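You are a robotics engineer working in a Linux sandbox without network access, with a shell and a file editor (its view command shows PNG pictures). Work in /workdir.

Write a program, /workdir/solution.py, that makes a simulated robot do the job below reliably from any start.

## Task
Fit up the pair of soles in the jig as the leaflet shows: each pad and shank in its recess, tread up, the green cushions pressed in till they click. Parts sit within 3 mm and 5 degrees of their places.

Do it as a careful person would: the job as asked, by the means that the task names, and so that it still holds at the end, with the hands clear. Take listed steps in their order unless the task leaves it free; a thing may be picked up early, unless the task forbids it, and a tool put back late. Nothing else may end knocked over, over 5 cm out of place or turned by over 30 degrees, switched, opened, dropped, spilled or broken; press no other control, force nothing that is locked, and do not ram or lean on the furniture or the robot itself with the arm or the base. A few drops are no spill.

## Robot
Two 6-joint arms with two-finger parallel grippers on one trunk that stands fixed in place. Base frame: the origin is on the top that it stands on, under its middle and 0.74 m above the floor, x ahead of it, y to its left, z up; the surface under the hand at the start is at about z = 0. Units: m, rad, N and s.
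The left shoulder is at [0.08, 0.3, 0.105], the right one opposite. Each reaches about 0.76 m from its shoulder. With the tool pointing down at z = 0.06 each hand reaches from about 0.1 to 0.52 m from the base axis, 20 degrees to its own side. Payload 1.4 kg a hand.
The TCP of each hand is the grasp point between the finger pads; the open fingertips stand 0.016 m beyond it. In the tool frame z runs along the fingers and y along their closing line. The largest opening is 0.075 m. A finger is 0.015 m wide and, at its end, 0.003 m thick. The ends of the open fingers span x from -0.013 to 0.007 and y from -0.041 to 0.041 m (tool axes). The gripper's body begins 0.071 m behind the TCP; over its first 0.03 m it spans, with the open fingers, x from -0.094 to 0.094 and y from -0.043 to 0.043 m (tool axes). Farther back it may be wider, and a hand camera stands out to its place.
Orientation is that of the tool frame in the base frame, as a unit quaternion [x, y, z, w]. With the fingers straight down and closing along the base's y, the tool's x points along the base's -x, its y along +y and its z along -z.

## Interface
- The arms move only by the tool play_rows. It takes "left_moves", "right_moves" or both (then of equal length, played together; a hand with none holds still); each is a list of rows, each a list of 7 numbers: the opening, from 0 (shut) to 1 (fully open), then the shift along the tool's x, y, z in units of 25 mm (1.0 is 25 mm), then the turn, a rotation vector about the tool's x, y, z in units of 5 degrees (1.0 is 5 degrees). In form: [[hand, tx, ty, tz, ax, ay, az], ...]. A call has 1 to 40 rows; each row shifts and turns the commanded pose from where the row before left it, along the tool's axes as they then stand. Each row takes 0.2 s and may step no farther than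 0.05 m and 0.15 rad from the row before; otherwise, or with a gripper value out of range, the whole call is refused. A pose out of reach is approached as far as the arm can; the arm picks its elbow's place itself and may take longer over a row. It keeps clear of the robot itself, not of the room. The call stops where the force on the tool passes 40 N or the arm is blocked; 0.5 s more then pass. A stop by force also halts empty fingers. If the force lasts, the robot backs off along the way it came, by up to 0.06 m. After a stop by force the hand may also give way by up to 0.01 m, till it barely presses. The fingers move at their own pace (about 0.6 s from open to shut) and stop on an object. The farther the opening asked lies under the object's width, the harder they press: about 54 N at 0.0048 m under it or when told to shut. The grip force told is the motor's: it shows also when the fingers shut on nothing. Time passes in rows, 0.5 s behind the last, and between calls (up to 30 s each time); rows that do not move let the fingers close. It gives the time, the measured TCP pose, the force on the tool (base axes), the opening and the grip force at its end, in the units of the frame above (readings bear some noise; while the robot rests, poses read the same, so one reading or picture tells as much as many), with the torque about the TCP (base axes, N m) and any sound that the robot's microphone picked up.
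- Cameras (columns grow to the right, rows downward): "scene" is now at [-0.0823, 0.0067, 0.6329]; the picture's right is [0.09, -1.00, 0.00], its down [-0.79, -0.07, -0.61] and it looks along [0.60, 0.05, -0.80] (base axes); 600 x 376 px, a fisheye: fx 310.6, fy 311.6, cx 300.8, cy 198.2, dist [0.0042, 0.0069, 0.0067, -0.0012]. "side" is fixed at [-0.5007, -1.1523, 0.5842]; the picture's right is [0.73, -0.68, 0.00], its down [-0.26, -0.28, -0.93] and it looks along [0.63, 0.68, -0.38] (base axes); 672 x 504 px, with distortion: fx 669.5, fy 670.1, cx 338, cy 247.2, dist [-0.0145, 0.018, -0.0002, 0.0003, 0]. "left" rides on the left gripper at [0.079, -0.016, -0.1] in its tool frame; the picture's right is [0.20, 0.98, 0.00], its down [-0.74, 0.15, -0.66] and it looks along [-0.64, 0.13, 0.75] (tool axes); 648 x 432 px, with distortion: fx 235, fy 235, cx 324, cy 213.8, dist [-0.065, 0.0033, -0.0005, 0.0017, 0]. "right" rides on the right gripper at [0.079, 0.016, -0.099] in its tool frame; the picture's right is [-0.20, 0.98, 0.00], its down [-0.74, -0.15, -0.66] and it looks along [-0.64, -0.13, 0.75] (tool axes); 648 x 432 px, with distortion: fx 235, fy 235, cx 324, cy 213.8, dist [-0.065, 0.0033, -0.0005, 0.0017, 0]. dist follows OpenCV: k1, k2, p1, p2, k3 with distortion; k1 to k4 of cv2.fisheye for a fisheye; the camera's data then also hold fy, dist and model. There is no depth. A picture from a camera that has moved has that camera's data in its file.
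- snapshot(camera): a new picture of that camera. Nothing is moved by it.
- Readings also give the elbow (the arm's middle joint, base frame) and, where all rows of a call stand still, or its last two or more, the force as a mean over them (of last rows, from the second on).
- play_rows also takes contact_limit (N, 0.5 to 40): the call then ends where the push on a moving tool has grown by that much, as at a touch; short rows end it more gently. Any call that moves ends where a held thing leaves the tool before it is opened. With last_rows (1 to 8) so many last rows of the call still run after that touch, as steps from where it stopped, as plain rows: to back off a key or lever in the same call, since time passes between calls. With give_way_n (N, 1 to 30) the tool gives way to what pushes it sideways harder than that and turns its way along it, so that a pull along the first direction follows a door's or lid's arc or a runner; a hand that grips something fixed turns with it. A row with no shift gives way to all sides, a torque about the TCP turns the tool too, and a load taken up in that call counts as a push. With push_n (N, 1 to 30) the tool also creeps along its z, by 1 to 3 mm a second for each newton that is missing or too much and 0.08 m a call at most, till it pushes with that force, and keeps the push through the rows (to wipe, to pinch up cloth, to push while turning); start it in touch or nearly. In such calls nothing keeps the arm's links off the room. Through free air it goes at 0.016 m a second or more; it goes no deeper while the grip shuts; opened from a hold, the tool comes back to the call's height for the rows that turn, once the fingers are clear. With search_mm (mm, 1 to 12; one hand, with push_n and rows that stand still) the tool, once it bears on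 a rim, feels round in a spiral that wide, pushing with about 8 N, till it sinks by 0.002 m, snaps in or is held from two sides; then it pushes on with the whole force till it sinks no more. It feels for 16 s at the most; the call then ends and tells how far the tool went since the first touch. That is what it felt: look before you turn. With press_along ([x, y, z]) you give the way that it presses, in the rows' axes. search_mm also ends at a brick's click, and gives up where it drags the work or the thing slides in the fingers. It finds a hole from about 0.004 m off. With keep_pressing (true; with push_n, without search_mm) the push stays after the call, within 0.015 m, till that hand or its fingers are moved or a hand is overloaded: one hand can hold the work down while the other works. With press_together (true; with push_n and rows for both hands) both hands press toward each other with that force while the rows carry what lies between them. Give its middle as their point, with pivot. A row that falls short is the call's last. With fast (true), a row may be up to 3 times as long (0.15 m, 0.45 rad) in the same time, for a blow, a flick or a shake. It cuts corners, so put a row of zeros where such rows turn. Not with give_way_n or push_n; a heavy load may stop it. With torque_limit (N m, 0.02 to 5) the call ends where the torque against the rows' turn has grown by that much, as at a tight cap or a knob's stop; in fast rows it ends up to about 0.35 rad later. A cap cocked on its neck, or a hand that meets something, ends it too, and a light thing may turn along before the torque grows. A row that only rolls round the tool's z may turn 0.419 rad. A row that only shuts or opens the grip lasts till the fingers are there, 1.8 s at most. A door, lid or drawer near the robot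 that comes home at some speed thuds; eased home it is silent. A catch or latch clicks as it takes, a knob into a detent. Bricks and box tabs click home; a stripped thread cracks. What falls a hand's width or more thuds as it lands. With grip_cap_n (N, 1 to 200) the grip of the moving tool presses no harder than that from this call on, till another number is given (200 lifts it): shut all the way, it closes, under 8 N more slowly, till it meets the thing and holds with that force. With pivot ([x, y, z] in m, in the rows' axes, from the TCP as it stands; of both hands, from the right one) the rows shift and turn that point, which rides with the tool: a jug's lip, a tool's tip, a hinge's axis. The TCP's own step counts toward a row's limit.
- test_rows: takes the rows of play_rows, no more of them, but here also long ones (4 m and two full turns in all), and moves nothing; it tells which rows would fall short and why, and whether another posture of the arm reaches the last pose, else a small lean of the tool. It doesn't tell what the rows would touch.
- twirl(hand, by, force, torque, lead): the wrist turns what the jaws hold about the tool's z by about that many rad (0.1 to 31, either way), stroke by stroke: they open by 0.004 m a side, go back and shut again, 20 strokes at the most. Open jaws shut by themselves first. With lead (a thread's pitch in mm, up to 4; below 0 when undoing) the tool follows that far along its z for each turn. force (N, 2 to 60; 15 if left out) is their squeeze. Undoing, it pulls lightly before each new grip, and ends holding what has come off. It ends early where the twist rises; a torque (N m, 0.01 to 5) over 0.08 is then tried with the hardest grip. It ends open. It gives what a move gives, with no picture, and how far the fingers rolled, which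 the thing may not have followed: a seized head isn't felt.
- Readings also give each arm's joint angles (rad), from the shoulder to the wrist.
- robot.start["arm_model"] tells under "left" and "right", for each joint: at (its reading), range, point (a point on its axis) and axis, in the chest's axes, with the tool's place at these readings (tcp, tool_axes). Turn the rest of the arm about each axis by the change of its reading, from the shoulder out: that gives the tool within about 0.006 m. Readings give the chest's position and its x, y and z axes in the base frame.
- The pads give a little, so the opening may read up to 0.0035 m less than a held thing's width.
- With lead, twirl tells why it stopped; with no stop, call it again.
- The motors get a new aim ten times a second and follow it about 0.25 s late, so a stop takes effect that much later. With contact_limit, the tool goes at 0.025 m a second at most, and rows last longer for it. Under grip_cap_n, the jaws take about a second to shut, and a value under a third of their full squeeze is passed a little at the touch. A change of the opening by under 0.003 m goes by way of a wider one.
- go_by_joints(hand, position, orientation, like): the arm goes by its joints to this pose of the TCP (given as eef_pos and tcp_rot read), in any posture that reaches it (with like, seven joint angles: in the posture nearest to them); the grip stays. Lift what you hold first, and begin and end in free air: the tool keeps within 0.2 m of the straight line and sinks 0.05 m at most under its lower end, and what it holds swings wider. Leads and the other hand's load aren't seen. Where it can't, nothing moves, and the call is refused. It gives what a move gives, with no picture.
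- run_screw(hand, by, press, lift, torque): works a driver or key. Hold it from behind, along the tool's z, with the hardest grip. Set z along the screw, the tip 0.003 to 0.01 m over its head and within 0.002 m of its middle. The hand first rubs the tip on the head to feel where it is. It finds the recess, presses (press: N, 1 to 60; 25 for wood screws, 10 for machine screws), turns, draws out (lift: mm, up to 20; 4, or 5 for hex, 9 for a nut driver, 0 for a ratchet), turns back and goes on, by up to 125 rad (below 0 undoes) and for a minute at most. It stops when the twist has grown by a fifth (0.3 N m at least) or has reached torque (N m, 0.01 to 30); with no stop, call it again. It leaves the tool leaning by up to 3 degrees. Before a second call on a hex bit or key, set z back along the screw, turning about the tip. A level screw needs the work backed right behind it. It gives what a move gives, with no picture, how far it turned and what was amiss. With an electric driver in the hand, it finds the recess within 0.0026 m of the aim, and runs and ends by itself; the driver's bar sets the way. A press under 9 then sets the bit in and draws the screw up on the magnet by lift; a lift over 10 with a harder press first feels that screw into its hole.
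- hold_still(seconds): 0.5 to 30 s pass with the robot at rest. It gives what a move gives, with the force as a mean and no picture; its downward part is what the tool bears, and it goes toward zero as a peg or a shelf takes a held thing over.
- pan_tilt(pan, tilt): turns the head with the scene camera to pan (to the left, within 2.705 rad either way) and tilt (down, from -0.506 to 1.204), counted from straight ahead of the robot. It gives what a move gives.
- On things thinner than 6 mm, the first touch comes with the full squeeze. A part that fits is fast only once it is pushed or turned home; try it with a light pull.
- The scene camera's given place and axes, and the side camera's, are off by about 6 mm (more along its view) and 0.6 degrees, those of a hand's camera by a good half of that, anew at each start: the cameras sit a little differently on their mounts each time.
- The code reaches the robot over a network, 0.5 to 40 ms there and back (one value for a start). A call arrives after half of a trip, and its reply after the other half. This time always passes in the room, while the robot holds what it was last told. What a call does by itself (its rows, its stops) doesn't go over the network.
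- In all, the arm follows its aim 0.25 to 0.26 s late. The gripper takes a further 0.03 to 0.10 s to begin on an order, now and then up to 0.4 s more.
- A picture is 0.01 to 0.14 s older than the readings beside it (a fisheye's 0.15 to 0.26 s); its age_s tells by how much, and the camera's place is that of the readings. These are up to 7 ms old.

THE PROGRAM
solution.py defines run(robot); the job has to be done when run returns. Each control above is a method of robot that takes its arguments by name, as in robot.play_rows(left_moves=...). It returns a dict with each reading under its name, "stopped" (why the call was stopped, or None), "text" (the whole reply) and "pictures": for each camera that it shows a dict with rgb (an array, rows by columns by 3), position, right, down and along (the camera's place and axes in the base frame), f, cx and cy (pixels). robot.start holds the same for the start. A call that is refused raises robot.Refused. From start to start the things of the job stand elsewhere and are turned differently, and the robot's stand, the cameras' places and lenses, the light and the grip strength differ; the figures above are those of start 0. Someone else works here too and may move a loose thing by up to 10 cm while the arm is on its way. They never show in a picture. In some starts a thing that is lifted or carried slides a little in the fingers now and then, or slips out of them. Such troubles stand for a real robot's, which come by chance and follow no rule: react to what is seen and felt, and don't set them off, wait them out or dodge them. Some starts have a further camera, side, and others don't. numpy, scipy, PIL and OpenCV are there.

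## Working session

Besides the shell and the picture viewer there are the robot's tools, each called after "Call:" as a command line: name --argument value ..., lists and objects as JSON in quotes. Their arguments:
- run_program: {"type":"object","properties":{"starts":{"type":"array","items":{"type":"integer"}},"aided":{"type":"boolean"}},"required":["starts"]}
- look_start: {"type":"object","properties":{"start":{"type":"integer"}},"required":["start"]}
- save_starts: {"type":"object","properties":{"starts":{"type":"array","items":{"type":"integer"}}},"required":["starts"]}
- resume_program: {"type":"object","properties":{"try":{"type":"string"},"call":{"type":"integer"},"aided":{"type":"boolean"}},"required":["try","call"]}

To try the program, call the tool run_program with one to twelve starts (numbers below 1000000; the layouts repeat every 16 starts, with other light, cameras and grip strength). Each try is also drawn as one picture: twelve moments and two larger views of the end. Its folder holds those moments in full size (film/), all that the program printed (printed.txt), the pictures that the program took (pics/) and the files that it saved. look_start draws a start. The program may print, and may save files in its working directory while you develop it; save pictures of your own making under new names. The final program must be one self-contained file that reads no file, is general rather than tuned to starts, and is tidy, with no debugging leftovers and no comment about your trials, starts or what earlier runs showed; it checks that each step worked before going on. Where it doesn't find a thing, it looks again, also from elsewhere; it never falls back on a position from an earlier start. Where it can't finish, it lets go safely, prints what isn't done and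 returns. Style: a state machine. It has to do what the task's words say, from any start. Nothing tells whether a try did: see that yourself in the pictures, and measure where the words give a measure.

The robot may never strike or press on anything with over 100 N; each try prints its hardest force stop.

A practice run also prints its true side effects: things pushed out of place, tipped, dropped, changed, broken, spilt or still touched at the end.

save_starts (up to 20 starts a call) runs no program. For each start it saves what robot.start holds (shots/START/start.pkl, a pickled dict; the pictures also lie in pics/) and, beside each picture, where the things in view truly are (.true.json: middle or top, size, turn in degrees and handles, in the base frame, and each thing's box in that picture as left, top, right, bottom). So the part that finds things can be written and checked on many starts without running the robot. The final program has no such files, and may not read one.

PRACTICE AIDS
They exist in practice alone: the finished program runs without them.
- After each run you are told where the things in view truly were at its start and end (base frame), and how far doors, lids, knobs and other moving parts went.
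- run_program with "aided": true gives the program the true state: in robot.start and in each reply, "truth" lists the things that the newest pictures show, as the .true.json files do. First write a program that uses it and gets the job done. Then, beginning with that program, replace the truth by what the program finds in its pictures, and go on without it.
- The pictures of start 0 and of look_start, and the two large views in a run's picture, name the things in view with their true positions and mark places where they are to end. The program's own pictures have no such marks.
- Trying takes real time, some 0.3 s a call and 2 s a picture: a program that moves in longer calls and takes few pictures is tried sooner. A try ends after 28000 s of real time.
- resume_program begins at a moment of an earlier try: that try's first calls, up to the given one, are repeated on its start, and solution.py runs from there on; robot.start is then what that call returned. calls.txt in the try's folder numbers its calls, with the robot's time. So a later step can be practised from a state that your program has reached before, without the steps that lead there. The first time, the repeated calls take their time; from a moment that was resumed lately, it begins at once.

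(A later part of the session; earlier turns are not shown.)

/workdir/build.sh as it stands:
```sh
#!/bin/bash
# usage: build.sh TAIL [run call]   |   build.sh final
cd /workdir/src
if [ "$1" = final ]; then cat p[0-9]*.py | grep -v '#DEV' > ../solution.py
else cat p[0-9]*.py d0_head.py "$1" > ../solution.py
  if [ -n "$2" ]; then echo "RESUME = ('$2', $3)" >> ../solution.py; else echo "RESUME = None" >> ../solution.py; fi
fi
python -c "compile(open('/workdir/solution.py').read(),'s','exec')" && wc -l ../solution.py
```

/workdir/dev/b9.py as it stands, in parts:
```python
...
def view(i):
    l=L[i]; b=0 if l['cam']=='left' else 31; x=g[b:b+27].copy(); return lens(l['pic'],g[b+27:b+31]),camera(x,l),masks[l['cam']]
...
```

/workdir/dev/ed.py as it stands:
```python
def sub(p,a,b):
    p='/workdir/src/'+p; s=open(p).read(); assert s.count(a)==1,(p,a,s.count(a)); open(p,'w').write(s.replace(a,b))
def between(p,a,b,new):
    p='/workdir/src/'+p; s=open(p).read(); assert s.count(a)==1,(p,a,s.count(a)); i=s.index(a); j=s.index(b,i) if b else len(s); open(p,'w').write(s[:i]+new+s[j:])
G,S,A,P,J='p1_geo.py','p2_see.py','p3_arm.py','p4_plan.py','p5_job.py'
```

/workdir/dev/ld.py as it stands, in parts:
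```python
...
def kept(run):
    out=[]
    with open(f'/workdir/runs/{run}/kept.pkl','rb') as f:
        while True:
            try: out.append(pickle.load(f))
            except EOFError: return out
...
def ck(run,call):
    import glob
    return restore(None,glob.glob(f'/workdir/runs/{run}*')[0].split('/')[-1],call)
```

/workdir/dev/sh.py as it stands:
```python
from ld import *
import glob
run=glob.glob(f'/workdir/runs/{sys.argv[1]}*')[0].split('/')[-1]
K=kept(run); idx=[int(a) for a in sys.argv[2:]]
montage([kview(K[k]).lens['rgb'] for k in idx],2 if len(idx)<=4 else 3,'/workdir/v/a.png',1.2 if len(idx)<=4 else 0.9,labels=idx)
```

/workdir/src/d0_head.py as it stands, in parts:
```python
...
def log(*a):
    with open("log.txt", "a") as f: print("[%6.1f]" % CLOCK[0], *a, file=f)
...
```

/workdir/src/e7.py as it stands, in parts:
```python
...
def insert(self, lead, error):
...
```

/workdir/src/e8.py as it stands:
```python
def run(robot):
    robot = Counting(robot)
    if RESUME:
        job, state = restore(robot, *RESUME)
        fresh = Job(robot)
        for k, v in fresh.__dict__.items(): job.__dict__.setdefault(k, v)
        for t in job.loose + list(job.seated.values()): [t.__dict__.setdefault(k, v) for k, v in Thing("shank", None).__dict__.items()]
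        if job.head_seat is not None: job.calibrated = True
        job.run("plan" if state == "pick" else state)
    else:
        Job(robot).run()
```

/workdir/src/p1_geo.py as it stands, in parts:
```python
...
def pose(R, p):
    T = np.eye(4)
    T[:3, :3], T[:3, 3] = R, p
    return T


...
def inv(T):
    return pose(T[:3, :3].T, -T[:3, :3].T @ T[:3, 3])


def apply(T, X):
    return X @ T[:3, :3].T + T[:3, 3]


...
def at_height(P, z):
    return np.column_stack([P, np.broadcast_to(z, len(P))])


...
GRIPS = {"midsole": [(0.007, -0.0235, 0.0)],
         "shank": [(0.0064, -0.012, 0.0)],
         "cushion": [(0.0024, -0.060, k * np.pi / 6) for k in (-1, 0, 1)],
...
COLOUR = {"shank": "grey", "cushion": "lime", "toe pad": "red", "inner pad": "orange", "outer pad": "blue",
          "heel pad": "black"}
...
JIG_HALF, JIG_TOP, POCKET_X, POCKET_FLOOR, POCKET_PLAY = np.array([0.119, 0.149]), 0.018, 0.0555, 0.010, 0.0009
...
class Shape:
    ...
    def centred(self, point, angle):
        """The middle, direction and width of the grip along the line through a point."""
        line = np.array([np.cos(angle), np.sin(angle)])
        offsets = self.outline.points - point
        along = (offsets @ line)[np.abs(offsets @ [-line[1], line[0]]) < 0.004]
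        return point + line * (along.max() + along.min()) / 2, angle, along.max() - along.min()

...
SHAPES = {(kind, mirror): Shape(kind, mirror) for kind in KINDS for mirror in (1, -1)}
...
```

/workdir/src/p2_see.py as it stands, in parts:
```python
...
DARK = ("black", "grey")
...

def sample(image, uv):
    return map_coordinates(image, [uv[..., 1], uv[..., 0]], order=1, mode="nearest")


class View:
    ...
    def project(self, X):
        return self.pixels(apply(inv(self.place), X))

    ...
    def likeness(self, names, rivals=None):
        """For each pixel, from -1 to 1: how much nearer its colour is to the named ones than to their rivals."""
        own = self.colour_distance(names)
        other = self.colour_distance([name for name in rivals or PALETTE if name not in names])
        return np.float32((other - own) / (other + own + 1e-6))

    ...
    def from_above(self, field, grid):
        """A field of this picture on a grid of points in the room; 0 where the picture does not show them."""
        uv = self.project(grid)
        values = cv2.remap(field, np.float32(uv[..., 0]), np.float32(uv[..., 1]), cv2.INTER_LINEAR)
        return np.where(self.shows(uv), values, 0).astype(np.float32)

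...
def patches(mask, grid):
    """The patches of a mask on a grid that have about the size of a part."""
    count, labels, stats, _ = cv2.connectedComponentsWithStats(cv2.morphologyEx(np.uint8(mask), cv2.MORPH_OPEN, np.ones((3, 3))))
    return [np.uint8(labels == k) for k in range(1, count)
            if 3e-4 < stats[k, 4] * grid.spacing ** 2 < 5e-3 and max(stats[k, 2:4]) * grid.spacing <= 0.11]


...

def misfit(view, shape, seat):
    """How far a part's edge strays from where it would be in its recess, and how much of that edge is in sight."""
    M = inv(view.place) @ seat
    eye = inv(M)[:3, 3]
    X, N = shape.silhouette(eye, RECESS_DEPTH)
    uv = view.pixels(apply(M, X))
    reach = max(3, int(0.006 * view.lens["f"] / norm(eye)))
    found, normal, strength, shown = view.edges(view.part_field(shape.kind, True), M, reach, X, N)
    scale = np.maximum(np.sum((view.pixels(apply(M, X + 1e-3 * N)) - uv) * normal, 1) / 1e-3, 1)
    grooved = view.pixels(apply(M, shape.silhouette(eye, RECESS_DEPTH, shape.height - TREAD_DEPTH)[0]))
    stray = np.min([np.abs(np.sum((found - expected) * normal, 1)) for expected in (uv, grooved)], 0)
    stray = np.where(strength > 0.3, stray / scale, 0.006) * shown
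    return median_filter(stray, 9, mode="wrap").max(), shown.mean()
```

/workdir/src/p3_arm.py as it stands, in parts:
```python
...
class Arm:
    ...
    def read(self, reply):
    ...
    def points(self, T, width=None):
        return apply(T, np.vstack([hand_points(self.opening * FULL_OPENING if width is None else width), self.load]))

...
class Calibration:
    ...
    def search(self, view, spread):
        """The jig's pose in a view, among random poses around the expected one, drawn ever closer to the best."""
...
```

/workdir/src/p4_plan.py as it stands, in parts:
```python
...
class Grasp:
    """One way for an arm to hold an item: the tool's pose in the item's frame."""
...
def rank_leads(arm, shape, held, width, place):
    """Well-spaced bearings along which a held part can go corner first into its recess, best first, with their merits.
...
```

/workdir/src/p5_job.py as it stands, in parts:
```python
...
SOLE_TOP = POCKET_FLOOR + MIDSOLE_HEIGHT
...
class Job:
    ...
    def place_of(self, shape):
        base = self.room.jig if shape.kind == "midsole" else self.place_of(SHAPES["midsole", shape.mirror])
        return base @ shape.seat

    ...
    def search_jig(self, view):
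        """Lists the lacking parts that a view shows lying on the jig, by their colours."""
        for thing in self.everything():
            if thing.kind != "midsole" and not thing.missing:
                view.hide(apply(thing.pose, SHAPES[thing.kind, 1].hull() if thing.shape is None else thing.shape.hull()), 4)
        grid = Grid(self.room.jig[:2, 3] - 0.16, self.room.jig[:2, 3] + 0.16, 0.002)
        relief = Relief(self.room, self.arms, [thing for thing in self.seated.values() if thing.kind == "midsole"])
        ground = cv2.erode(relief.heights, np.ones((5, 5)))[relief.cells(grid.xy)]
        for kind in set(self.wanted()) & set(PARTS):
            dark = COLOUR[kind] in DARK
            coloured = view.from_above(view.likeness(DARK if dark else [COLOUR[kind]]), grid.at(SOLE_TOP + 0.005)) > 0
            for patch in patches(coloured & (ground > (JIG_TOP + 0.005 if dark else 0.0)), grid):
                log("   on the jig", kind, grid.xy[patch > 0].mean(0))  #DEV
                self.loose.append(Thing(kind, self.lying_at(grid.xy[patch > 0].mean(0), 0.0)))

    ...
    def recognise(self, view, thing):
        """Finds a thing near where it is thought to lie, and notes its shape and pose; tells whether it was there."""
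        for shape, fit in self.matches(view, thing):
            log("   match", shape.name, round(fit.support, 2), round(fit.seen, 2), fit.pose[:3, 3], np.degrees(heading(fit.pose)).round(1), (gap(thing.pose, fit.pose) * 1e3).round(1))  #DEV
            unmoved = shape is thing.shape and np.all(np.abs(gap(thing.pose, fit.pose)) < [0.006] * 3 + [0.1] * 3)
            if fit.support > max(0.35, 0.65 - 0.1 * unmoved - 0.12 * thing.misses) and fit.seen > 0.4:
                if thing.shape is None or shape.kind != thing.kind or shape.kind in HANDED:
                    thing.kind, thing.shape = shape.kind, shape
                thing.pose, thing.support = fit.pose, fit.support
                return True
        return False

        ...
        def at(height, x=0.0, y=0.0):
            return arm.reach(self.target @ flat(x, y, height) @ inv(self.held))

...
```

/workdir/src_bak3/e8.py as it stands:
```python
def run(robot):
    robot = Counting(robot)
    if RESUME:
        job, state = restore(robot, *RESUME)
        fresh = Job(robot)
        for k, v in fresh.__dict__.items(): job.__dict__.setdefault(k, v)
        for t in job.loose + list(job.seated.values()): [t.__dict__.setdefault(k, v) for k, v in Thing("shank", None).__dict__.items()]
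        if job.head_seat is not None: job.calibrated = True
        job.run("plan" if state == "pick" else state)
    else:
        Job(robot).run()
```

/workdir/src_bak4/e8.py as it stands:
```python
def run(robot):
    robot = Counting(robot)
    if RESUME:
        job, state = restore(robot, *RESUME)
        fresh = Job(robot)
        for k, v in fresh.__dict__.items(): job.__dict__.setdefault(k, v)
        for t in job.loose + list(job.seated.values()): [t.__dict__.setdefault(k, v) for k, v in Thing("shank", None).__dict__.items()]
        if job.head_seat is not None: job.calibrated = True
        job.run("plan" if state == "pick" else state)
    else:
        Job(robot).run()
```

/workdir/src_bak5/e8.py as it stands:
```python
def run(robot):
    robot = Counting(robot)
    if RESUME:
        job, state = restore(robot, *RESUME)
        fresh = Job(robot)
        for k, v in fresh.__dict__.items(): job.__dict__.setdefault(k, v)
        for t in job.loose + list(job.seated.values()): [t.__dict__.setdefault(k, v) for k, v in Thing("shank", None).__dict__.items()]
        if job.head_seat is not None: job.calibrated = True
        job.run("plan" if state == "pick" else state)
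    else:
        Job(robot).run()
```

```bash
cd /workdir; grep -v "settle\|CK.*choose" runs/029_start67/log.txt | sed -n '/407.7. CK 262/,$p' | cut -c1-190 | head -150
```

```text
[ 407.7] CK 262 place right shank
[ 412.9]    pic 54 place
[ 412.9]    place 0.94 0.46 [-1.   1.5 -0.5  1.8  0.2  0.6]
[ 426.3]    pic 55 place
[ 426.3]    place 0.92 0.37 [0.9 0.2 0.2 0.4 0.1 5.4]
[ 426.3] TRIAL right shank 45 [ -0.    0.2   1.   -1.6  -5.3 -21. ] ([0.359, 0.191, 0.035], -91.0, 1, [0.03, 0.041])
[ 428.9] CK 276 check right shank
[ 428.9]    pic 56 check
[ 428.9]    place 0.94 0.56 [ 0.3  1.4 -0.3  0.9  0.2  5.3]
[ 428.9]    sits right shank 1.1 0.93 ([0.359, 0.191, 0.035], -91.0, 0, [0.03, 0.04])
[ 428.9] CK 277 find left shank
[ 433.2]    pic 57 find
[ 433.2]    match left shank 0.0 1.0 [ 0.4667 -0.0276 -0.    ] -47.8 [ 0.  0. -0.  0. -0.  0.]
[ 433.2]    match left shank 0.88 1.0 [ 0.5187 -0.0167 -0.    ] -66.2 [  26.8   45.8   -0.    -0.    -0.  -321.3]
[ 433.2] CK 280 plan left shank
[ 433.2] plan left shank ('left', np.float64(-30.0), False, array([ 0.4 , -0.04]))
[ 433.2] CK 280 pick left shank
[ 441.2]    pic 58 pick
[ 441.2]    match left shank 0.78 1.0 [ 0.5186 -0.0173 -0.    ] -67.2 [  0.4  -0.3   0.   -0.   -0.  -16.3]
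[ 445.0]    width 48.0 of 49.0 [ 0.2 -0.7 -0.2  2.  -4.1 -1.5]
[ 446.1]    pic 59 pick
[ 446.1]    held 0.83 0.88 1 [ 1.  -0.1 -0.   0.  -0.  11.6] ([0.515, -0.015, 0.039], -67.0, 1, [0.033, 0.044]) 0.03387799306416851
[ 446.1] CK 290 set_down left shank
[ 452.7]    down at [ 0.4009 -0.0405 -0.0005]
[ 455.2] CK 299 find left shank
[ 460.5]    pic 60 find
[ 460.5]    match left shank 0.95 1.0 [ 0.3995 -0.0416  0.    ] -40.4 [-0.4 -1.8  0.  -0.  -0.  -3.1]
[ 460.5] CK 304 plan left shank
[ 460.5] plan left shank ('left', np.float64(0.0), True, array([0.3572, 0.0675]))
[ 460.5] CK 304 pick left shank
[ 465.5]    pic 61 pick
[ 465.5]    match left shank 0.96 1.0 [ 0.4008 -0.0418 -0.    ] -40.3 [ 1.2  0.7 -0.   0.  -0.   2.6]
[ 468.1]    width 25.4 of 25.3 [ 1.7 -1.3  0.1  0.5  7.5 -8. ]
[ 469.6]    pic 62 pick
[ 469.6]    held 0.88 0.57 1 [ 0.7 -0.9  0.   0.   0.   2.3] ([0.4, -0.043, 0.033], -41.0, 0, [0.027, 0.038]) 0.02764440022956454
[ 469.6] CK 313 place left shank
[ 475.1] DROP left shank [0.3635 0.0551 0.063 ]
[ 475.1] SETBACK place dropped
[ 475.1] CK 319 recover left shank
[ 482.4] CK 325 find left shank
[ 487.7]    pic 63 find
[ 487.7]    match left shank 0.0 1.0 [0.3635 0.0551 0.032 ] -85.2 [-0.  0. -0. -0. -0. -0.]
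[ 487.7]    match left shank 0.32 1.0 [0.3632 0.0575 0.032 ] -20.9 [  -2.4   -0.    -0.    -0.     0.  1123.7]
[ 487.7]    match left shank 0.92 0.75 [ 0.3866 -0.0231 -0.    ] -54.5 [ 79.8  16.6 -32.   -0.    0.  536.4]
[ 487.7] CK 328 plan left shank
[ 487.7] plan left shank ('left', np.float64(-10.0), True, array([0.3572, 0.0675]))
[ 487.7] CK 328 pick left shank
[ 493.4]    pic 64 pick
[ 493.4]    match left shank 0.92 1.0 [ 0.3885 -0.0227  0.    ] -54.3 [ 0.8  1.7  0.  -0.   0.   3.9]
[ 496.0]    width 25.5 of 25.3 [ 0.6  0.4 -0.3  4.1  6.   3.5]
[ 497.5]    pic 65 pick
[ 497.5]    held 0.69 0.62 15 [-0.5 -1.5 -0.1  0.  -0.  10.1] ([0.385, -0.025, 0.042], -54.0, 1, [0.037, 0.048]) 0.03775448234064767
[ 497.5] CK 337 place left shank
[ 503.2]    pic 66 place
[ 503.2]    place 0.94 0.5 [-1.   0.2 -0.1  1.1  0.1  1.5]
[ 516.6]    pic 67 place
[ 516.6]    place 0.94 0.46 [ 0.1  0.6 -0.6 -0.2 -0.  -0.4]
[ 516.6] TRIAL left shank 135 [-0.7  0.2  0.6  5.7  0.  -1.6] ([0.358, 0.07, 0.035], -91.0, 0, [0.03, 0.04])
[ 519.5] CK 351 check left shank
[ 519.5]    pic 68 check
[ 519.5]    place 0.95 0.58 [-1.1  0.6 -0.3  0.6  0.1  0.9]
[ 519.5]    sits left shank 1.2 1.0 ([0.358, 0.07, 0.035], -90.0, 0, [0.03, 0.04])
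[ 519.5] CK 352 find left cushion
[ 531.5]    pic 69 find
[ 531.5]    match left cushion 0.91 1.0 [ 0.5233 -0.0941  0.    ] 0.0 [-0.2  0.4  0.   0.   0.   0. ]
[ 531.5] CK 359 plan left cushion
[ 531.5] plan left cushion ('right', np.float64(-20.0), True, array([0.3102, 0.0714]))
[ 531.5] CK 359 pick left cushion
[ 541.1]    pic 70 pick
[ 541.1]    match left cushion 0.8 1.0 [ 0.5239 -0.0942  0.    ] -89.9 [ 0.1  0.6  0.  -0.   0.   0. ]
[ 543.7]    width 28.2 of 30.0 [-0.9 -1.5  0.7  6.  -3.7 -8.6]
[ 545.4]    pic 71 pick
[ 545.4]    held 0.52 0.72 15 [ 1.8 -0.5 -0.   0.  -0.  -0. ] ([0.517, -0.096, 0.035], 28.0, 0, [0.03, 0.041]) 0.03096134666792092
[ 545.4] CK 368 place left cushion
[ 550.7] DROP left cushion [0.3361 0.0609 0.0625]
[ 550.7] SETBACK place dropped
[ 550.7] CK 374 recover left cushion
[ 551.5] CK 376 find left cushion
[ 554.9]    pic 72 find
[ 554.9]    match left cushion 0.0 1.0 [0.3361 0.0609 0.032 ] -89.9 [-0.  0.  0.  0.  0. -0.]
[ 554.9]    match left cushion 0.0 1.0 [0.3361 0.0609 0.032 ] 0.0 [  -0.    -0.     0.    -0.    -0.  1569.9]
[ 569.9]    pic 73 find
[ 569.9]    match left cushion 0.0 1.0 [0.3361 0.0609 0.032 ] -89.9 [ 0.  0.  0.  0. -0.  0.]
[ 569.9]    match left cushion 0.0 1.0 [0.3361 0.0609 0.032 ] 0.0 [   0.     0.     0.    -0.    -0.  1569.9]
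[ 577.5]    pic 74 find
[ 577.5]    match left cushion 0.0 1.0 [0.3361 0.0609 0.032 ] -89.9 [-0.  0.  0.  0.  0.  0.]
[ 577.5]    match left cushion 0.0 1.0 [0.3361 0.0609 0.032 ] 0.0 [  -0.     0.    -0.    -0.     0.  1569.9]
[ 577.5] CK 387 find left cushion
[ 582.2]    pic 75 find
[ 582.2]    match left cushion 0.9 1.0 [ 0.3071  0.4421 -0.    ] -0.0 [-0.1 -0.8 -0.   0.  -0.   0. ]
[ 582.2]    match left heel pad 0.92 1.0 [0.2569 0.5286 0.    ] 131.9 [   1.5    2.8    0.     0.     0.  2302.6]
[ 582.2] CK 390 plan left cushion
[ 582.2] plan right cushion ('left', np.float64(0.0), True, array([0.31  , 0.1872]))
[ 582.2] CK 390 pick right cushion
[ 588.7]    pic 76 pick
[ 588.7]    match right cushion 0.9 1.0 [ 0.3092  0.4428 -0.    ] -89.9 [-0.7  2.2 -0.  -0.  -0.  -0. ]
[ 591.5]    width 28.6 of 30.0 [-1.2 -0.9 -0.   5.  -3.8 -5.9]
[ 593.0]    pic 77 pick
[ 593.0]    held 0.78 0.65 1 [ 0.7  0.2  0.   0.  -0.  -0. ] ([0.309, 0.442, 0.035], -168.0, 2, [0.03, 0.04]) 0.029710040712132398
[ 593.0] CK 399 place right cushion
[ 598.4] DROP right cushion [0.3096 0.1881 0.0608]
[ 598.4] SETBACK place dropped
[ 598.4] CK 405 recover right cushion
[ 599.2] CK 407 find right cushion
[ 601.5]    pic 78 find
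[ 601.5]    match right cushion 0.0 1.0 [0.3096 0.1881 0.032 ] -89.6 [ 0.  0. -0. -0. -0.  0.]
[ 601.5]    match left cushion 0.0 1.0 [0.3096 0.1881 0.032 ] 0.0 [   0.     0.    -0.     0.    -0.  1564.1]
[ 604.5]    pic 79 find
[ 604.5]    match right cushion 0.0 1.0 [0.3096 0.1881 0.032 ] -89.6 [-0.  0.  0.  0. -0.  0.]
[ 604.5]    match left cushion 0.0 1.0 [0.3096 0.1881 0.032 ] 0.0 [  -0.     0.    -0.     0.     0.  1564.1]
[ 607.4]    pic 80 find
[ 607.4]    match right cushion 0.0 1.0 [0.3096 0.1881 0.032 ] -89.6 [-0. -0.  0.  0.  0.  0.]
[ 607.4]    match left cushion 0.0 1.0 [0.3096 0.1881 0.032 ] 0.0 [  -0.    -0.     0.    -0.     0.  1564.1]
[ 607.4] CK 416 survey None
[ 622.2]    pic 81 survey
[ 625.0]    pic 82 survey
[ 628.0]    pic 83 survey
[ 628.0] CK 433 survey None
[ 635.2]    pic 84 survey
[ 635.2]    on the jig cushion [0.3275 0.2325]
[ 635.2] CK 436 find cushion
[ 638.0]    pic 85 find
[ 638.0]    match left cushion 0.1 1.0 [0.3292 0.2322 0.016 ] 0.0 [ 1.7 -0.3 -0.  -0.   0.   0. ]
[ 641.1]    pic 86 find
[ 641.1]    match left cushion 0.91 1.0 [0.328  0.2429 0.016 ] -0.0 [ 0.5 10.4 -0.  -0.  -0.  -0. ]
[ 641.1] CK 442 plan left cushion
[ 641.1] plan right cushion ('left', np.float64(0.0), False, array([0.28, 0.3 ]))
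[ 641.1] CK 442 pick right cushion
[ 646.9]    pic 87 pick
[ 646.9]    match right cushion 0.81 1.0 [0.327  0.2444 0.016 ] -89.9 [-1.6 -0.9 -0.   0.  -0.   0. ]
[ 649.5]    width 28.4 of 30.0 [ 1.8  0.5 -1.2  8.7 10.1  4.6]
[ 651.0]    pic 88 pick
[ 651.0]    held 0.76 0.66 1 [-0.4 -1.5 -0.   0.   0.  -0. ] ([0.325, 0.243, 0.053], -169.0, 1, [0.048, 0.059]) 0.04616807659856078
[ 651.0] CK 451 set_down right cushion
[ 656.1]    down at [ 0.2795  0.3018 -0.0019]
[ 658.6] CK 458 find right cushion
[ 662.7]    pic 89 find
[ 662.7]    match right cushion 0.94 1.0 [ 0.2766  0.3    -0.    ] -119.6 [ 3.  -1.6 -0.  -0.   0.  -0. ]
[ 662.7] CK 463 plan right cushion
[ 662.7] plan right cushion ('left', np.float64(0.0), True, array([0.31  , 0.1872]))
[ 662.7] CK 463 pick right cushion
[ 667.9]    pic 90 pick
[ 667.9]    match right cushion 0.88 1.0 [ 0.2788  0.2996 -0.    ] -89.9 [ 0.4  2.2 -0.  -0.  -0.   0. ]
[ 671.0]    width 28.4 of 30.0 [-0.4 -0.5  0.   6.3 -0.8  7.8]
[ 672.5]    pic 91 pick
[ 672.5]    held 0.66 0.63 15 [ 0.7  0.2 -0.   0.  -0.  -0. ] ([0.278, 0.3, 0.036], 161.0, 0, [0.031, 0.041]) 0.030648285385389204
[ 672.5] CK 472 place right cushion
[ 677.0] DROP right cushion [0.3118 0.1857 0.0593]
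[ 677.0] SETBACK place dropped
[ 677.0] CK 478 recover right cushion
```

```bash
cd /workdir/dev; cat > w20.py <<'E'
from ld import *
run=glob.glob(f'/workdir/runs/{sys.argv[1]}*')[0].split('/')[-1]
K=kept(run); last=None
for i,d in enumerate(K):
    T=[(t['name'],t['centre'],t['yaw'],t['tilt']) for t in d['truth'] or [] if sys.argv[2] in t['name']]
    if T and T!=last and i>=int(sys.argv[3]) and i<=int(sys.argv[4]): print(i,round(d['clock']),T)
    last=T
E
python w20.py 029_start67 shank 40 60; python sh.py 029_start67 42 43 44
```

```text
43 316 [('shank', [0.219, 0.65, 0.005], 151.0, 0), ('shank', [0.467, -0.027, 0.005], -48.0, 0)]
45 349 [('shank', [0.219, 0.65, 0.005], 151.0, 0), ('shank', [0.518, -0.016, 0.005], -67.0, 0)]
47 361 [('shank', [0.218, 0.652, 0.036], 150.0, 1), ('shank', [0.518, -0.016, 0.005], -67.0, 0)]
48 378 [('shank', [0.297, 0.379, 0.005], 20.0, 0), ('shank', [0.518, -0.016, 0.005], -67.0, 0)]
50 388 [('shank', [0.297, 0.378, 0.036], 19.0, 0), ('shank', [0.518, -0.016, 0.005], -67.0, 0)]
51 398 [('shank', [0.34, 0.291, 0.005], -36.0, 0), ('shank', [0.518, -0.016, 0.005], -67.0, 0)]
53 408 [('shank', [0.341, 0.292, 0.035], -36.0, 0), ('shank', [0.518, -0.016, 0.005], -67.0, 0)]
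54 413 [('shank', [0.357, 0.193, 0.055], -90.0, 0), ('shank', [0.518, -0.016, 0.005], -67.0, 0)]
55 426 [('shank', [0.359, 0.191, 0.035], -91.0, 1), ('shank', [0.518, -0.016, 0.005], -67.0, 0)]
56 429 [('shank', [0.359, 0.191, 0.035], -91.0, 0), ('shank', [0.518, -0.016, 0.005], -67.0, 0)]
59 446 [('shank', [0.359, 0.191, 0.035], -91.0, 0), ('shank', [0.515, -0.015, 0.039], -67.0, 1)]
60 460 [('shank', [0.359, 0.191, 0.035], -91.0, 0), ('shank', [0.399, -0.041, 0.005], -41.0, 0)]
```

View /workdir/v/a.png

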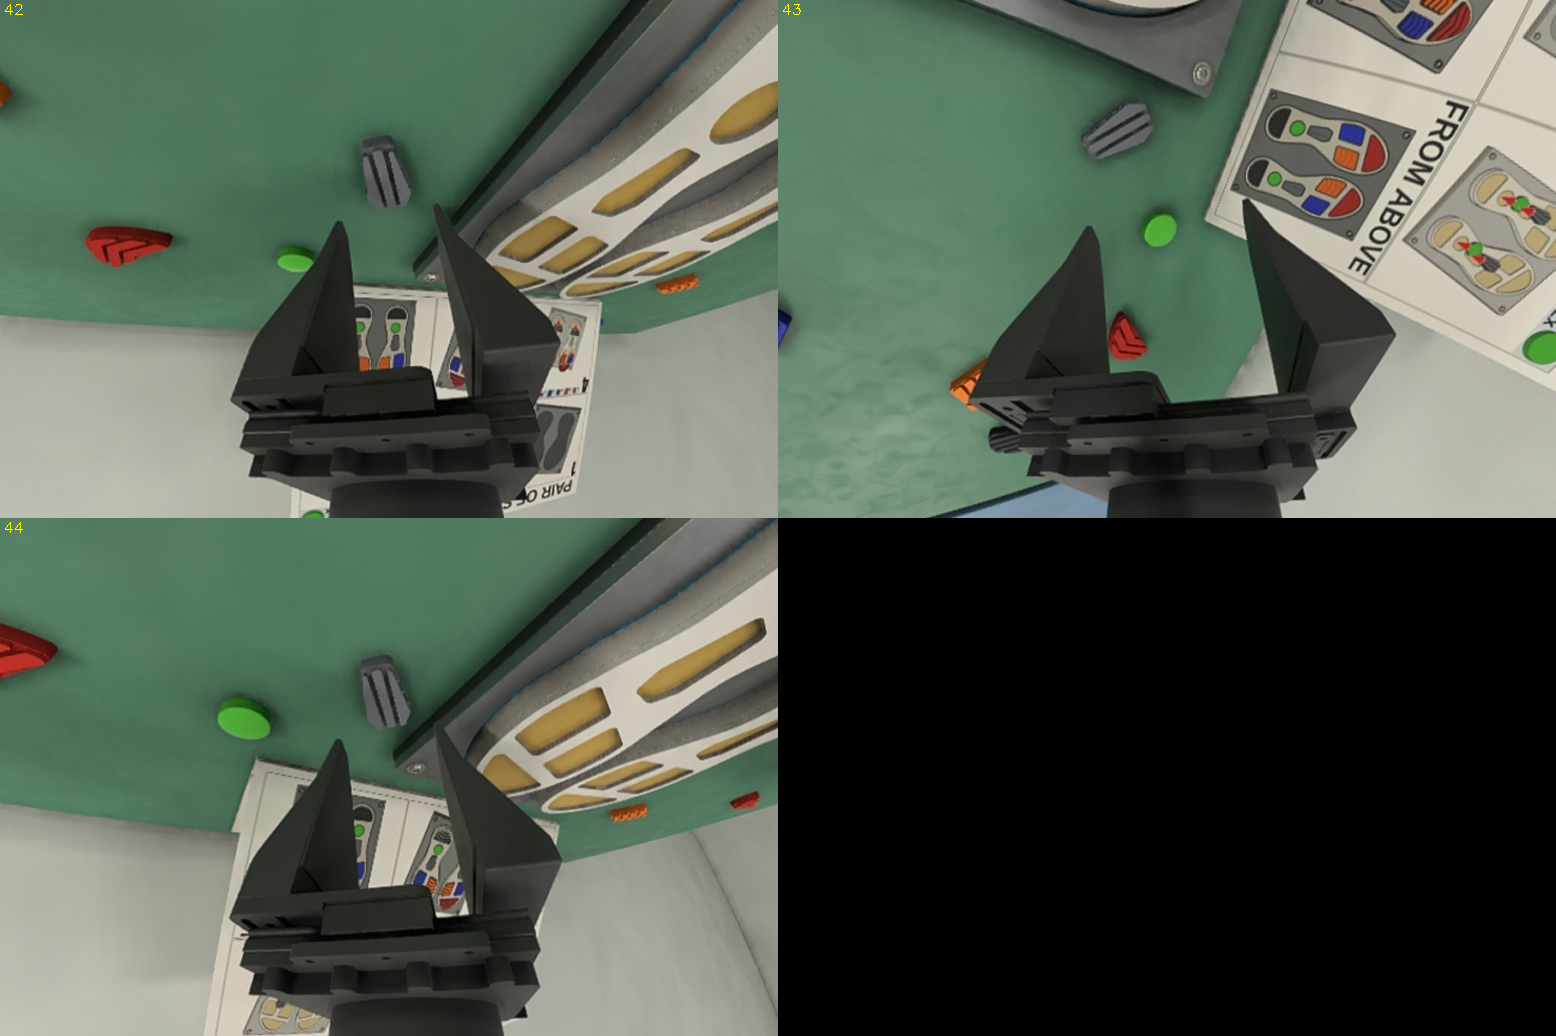

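```bash
cd /workdir; cat > dev/w21.py <<'E'
import glob,re,sys
kind=sys.argv[1]
for d in sorted(glob.glob('/workdir/runs/02*')+glob.glob('/workdir/runs/03*')):
    try: L=open(d+'/log.txt').read().split('\n')
    except FileNotFoundError: continue
    plan=None; out=[]
    for l in L:
        m=re.search(r'\] plan (\w+) ([a-z ]+) \(\'(\w+)\', (?:np.float64\()?([-\d.]+)',l)
        if m: plan=m
        if plan and plan[2]==kind:
            m=re.search(r'width ([\d.]+) of ([\d.]+) \[(.*?)\]',l)
            if m: out.append('\n    %s %s w %s/%s dz %s'%(plan[3],plan[4],m[1],m[2],m[3].split()[2]))
            m=re.search(r' held ([\d.]+) [\d.]+ \d+ \[(.*?)\]',l)
            if m: out.append(' held %s %s'%(m[1],m[2].split()[:2]))
    s=''.join(out).split('\n')
    s=[x for x in s if x and (abs(float(x.split()[1]))>=float(sys.argv[2]))]
    if s: print(d.split('/')[-1],'\n'.join(s))
E
python dev/w21.py shank 15
```

```text
022_start12     right -20.0 w 23.3/25.3 dz -0.3
022_start2     right -30.0 w 24.2/25.3 dz 1.1
022_start3     right -20.0 w 22.2/25.3 dz 1.3
023_start24     right -20.0 w 23.2/25.3 dz 0.3 held 0.81 ['0.5', '2.8']
023_start28     right -36.0 w 46.4/48.0 dz -0.2 held 0.92 ['-0.8', '-0.4']
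024_start36     left -30.0 w 46.8/48.0 dz 0.3 held 0.92 ['-0.4', '2.5']
    right -30.0 w 46.4/48.0 dz -0.2 held 0.96 ['-2.4', '-0.9']
024_start39     left -20.0 w 24.7/25.3 dz 0.6 held 0.52 ['-0.8', '0.2']
024_start40     right -20.0 w 24.2/25.3 dz 1.3 held 0.83 ['-0.1', '0.8']
028_start50     right -36.0 w 23.1/25.3 dz -0.8 held 0.53 ['-0.3', '-1.2']
028_start56     right -20.0 w 24.4/25.3 dz -0. held 0.78 ['-0.4', '1.']
028_start63     right -30.0 w 24.9/25.3 dz 0.1 held 0.75 ['0.3', '-0.8']
029_start67     right -20.0 w 0.1/25.3 dz 0.3
    right -20.0 w 19.8/25.3 dz 1.5
    right -20.0 w 19.4/25.3 dz 1.7
    right -20.0 w 0.0/25.3 dz 0.6
    left -30.0 w 48.0/49.0 dz -0.2 held 0.83 ['1.', '-0.1']
029_start75     right 30.0 w 25.9/26.3 dz 0.3 held 0.95 ['-0.6', '-0.2']
029_start77     left -36.0 w 0.0/48.0 dz -3.8
    left 30.0 w 48.0/49.1 dz -1.5 held 0.88 ['0.3', '-0.1']
    left -20.0 w 0.2/25.3 dz 0.6
```

```bash
cd /workdir; cp -r src src_bak6; cd dev; cat > /tmp/e.py <<'E'
import sys; sys.path.insert(0,'/workdir/dev')
from ed import *
sub(G,'"shank": [(0.0064, -0.012, 0.0)],','"shank": [(0.0064, -0.007, 0.0)],')
sub(S,'''def sample(image, uv):''','''def own_colours(kind):
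    """The colours that tell a kind of part from a sole and its recesses."""
    return DARK if COLOUR[kind] in DARK else (COLOUR[kind],)


def sample(image, uv):''')
sub(S,'''def misfit(view, shape, seat):''','''def fills(view, shape, T):
    """Tells whether a part's colour shows within its outline, as it does not in an empty recess of the same shape."""
    uv = view.project(apply(T, at_height(0.6 * shape.outline.points, shape.height)))
    return np.mean(sample(view.likeness(own_colours(shape.kind)), uv) > 0) > 0.4


def misfit(view, shape, seat):''')
sub(J,'''            dark = COLOUR[kind] in DARK
            coloured = view.from_above(view.likeness(DARK if dark else [COLOUR[kind]]), grid.at(SOLE_TOP + 0.005)) > 0
            for patch in patches(coloured & (ground > (JIG_TOP + 0.005 if dark else 0.0)), grid):''','''            coloured = view.from_above(view.likeness(own_colours(kind)), grid.at(SOLE_TOP + 0.005)) > 0
            for patch in patches(coloured & (ground > (JIG_TOP + 0.005 if COLOUR[kind] in DARK else 0.0)), grid):''')
sub(J,'''            if fit.support > max(0.35, 0.65 - 0.1 * unmoved - 0.12 * thing.misses) and fit.seen > 0.4:
''','''            solid = shape.kind == "midsole" or fit.pose[2, 3] < 0.006 or fills(view, shape, fit.pose)
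            if solid and fit.support > max(0.35, 0.65 - 0.1 * unmoved - 0.12 * thing.misses) and fit.seen > 0.4:
''')
E
python /tmp/e.py; cat > w22.py <<'E'
from ld import *
s=SHAPES['shank',1]
print([(p,np.degrees(a),w) for p,a,w in s.grips+s.rough_grips])
print(s.outline.points[np.argmax(s.outline.points[:,0])],s.outline.points[np.argmin(s.outline.points[:,0])])
job,st=ck('029_start67',164)
for flip in (0,np.pi):
    g=Grasp(job.arms['left'],s,s.grips[0],flip,0,0.02)
    print(flip,[(round(m*1e3,1),round(np.degrees(l))) for m,l in rank_leads(g.arm,s,inv(g.tool),g.width,job.place_of(s))])
    g=Grasp(job.arms['left'],s,s.centred(s.grips[0][0]-[0,0.005],0),flip,0,0.02)
    print('old',flip,[(round(m*1e3,1),round(np.degrees(l))) for m,l in rank_leads(g.arm,s,inv(g.tool),g.width,job.place_of(s))])
E
python w22.py; cd ..; grep -h "TRIAL.*shank" runs/028*/log.txt | cut -c1-120
```

```text
[(array([0.0001, 0.006 ]), np.float64(0.0), np.float64(0.026823553663996046)), (array([-0.0008,  0.0062]), np.float64(-13.0), np.float64(0.027714000047026857)), (array([0.0008, 0.0062]), np.float64(13.0), np.float64(0.02768107814018335)), (array([-0.0011,  0.0004]), np.float64(78.0), np.float64(0.049119062180686845)), (array([ 0.0001, -0.    ]), np.float64(90.0), np.float64(0.048000643949503485)), (array([0.0013, 0.0004]), np.float64(102.0), np.float64(0.04899178077081115))]
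[0.0137 0.0115] [-0.0137  0.0114]
0 []
old 0 []
3.141592653589793 [(np.float64(2.7), 135), (np.float64(0.6), 330), (np.float64(0.6), 210)]
old 3.141592653589793 [(np.float64(2.4), 135), (np.float64(0.9), 330), (np.float64(0.9), 210), (np.float64(0.1), 270)]
[ 365.5] TRIAL right shank 45 [ -0.4   0.1   0.8   5.8   0.4 -23.1] ([0.358, -0.109, 0.035], -91.0, 0, [0.03, 0.04])
[ 407.8] TRIAL left shank 135 [ 0.2 -0.2  1.3  6.3  0.2 -0.3] ([0.357, -0.231, 0.036], -90.0, 1, [0.031, 0.042])
[ 325.8] TRIAL right shank 135 [-0.2 -0.1  0.6 -2.9  3.1 -3.1] ([0.357, 0.093, 0.035], -90.0, 0, [0.03, 0.04])
[ 402.4] TRIAL left shank 45 [ -0.3  -0.2   0.7   9.4  -8.9 -13. ] ([0.358, -0.032, 0.036], -91.0, 1, [0.03, 0.041])
[ 391.2] TRIAL right shank 135 [-0.8 -0.4  0.3  6.6  6.8 -0.4] ([0.358, -0.007, 0.035], -90.0, 0, [0.03, 0.04])
[ 470.2] TRIAL left shank 45 [  0.2  -0.1  -0.    4.9  -2.3 -16.5] ([0.357, -0.133, 0.035], -91.0, 0, [0.03, 0.04])
[ 328.1] TRIAL left shank 135 [-0.1  0.2  0.4  3.7 -0.6 -7.8] ([0.358, -0.331, 0.035], -91.0, 1, [0.03, 0.04])
[ 416.7] TRIAL right shank 45 [ -0.4   0.1   0.3   2.8  -3.7 -12.3] ([0.357, -0.209, 0.035], -90.0, 1, [0.03, 0.04])
[ 382.1] TRIAL right shank 135 [ 0.6  0.3  0.5  5.6  2.  -3.5] ([0.358, 0.093, 0.035], -90.0, 0, [0.03, 0.04])
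[ 459.1] TRIAL left shank 45 [  0.2   0.3   0.5   7.3  -1.7 -14. ] ([0.357, -0.033, 0.035], -91.0, 0, [0.03, 0.04])
[ 358.6] TRIAL right shank 45 [  0.2   0.5   0.4   3.9  -9.2 -18.2] ([0.359, -0.209, 0.035], -91.0, 1, [0.03, 0.041])
[ 435.2] TRIAL left shank 135 [ 0.1  0.5 -0.8  9.3  7.7  0.9] ([0.358, -0.331, 0.035], -90.0, 1, [0.03, 0.04])
[ 351.6] TRIAL right shank 135 [-0.6 -0.   0.3  1.   5.3  7.6] ([0.358, -0.006, 0.035], -90.0, 0, [0.03, 0.04])
[ 426.7] TRIAL left shank 45 [ 0.1 -0.1 -0.4  4.4 -9.8 -5.4] ([0.358, -0.133, 0.035], -90.0, 0, [0.03, 0.04])
[ 353.6] TRIAL right shank 135 [-0.6 -0.2  0.3  4.8  8.2  4.7] ([0.357, -0.006, 0.035], -89.0, 1, [0.03, 0.04])
[ 433.2] TRIAL left shank 45 [ 0.1  0.6  0.2  5.3 -2.5 -9.3] ([0.358, -0.133, 0.035], -90.0, 0, [0.03, 0.04])
```

```bash
cd /workdir; ./build.sh e8.py
```

```text
2179 ../solution.py
```

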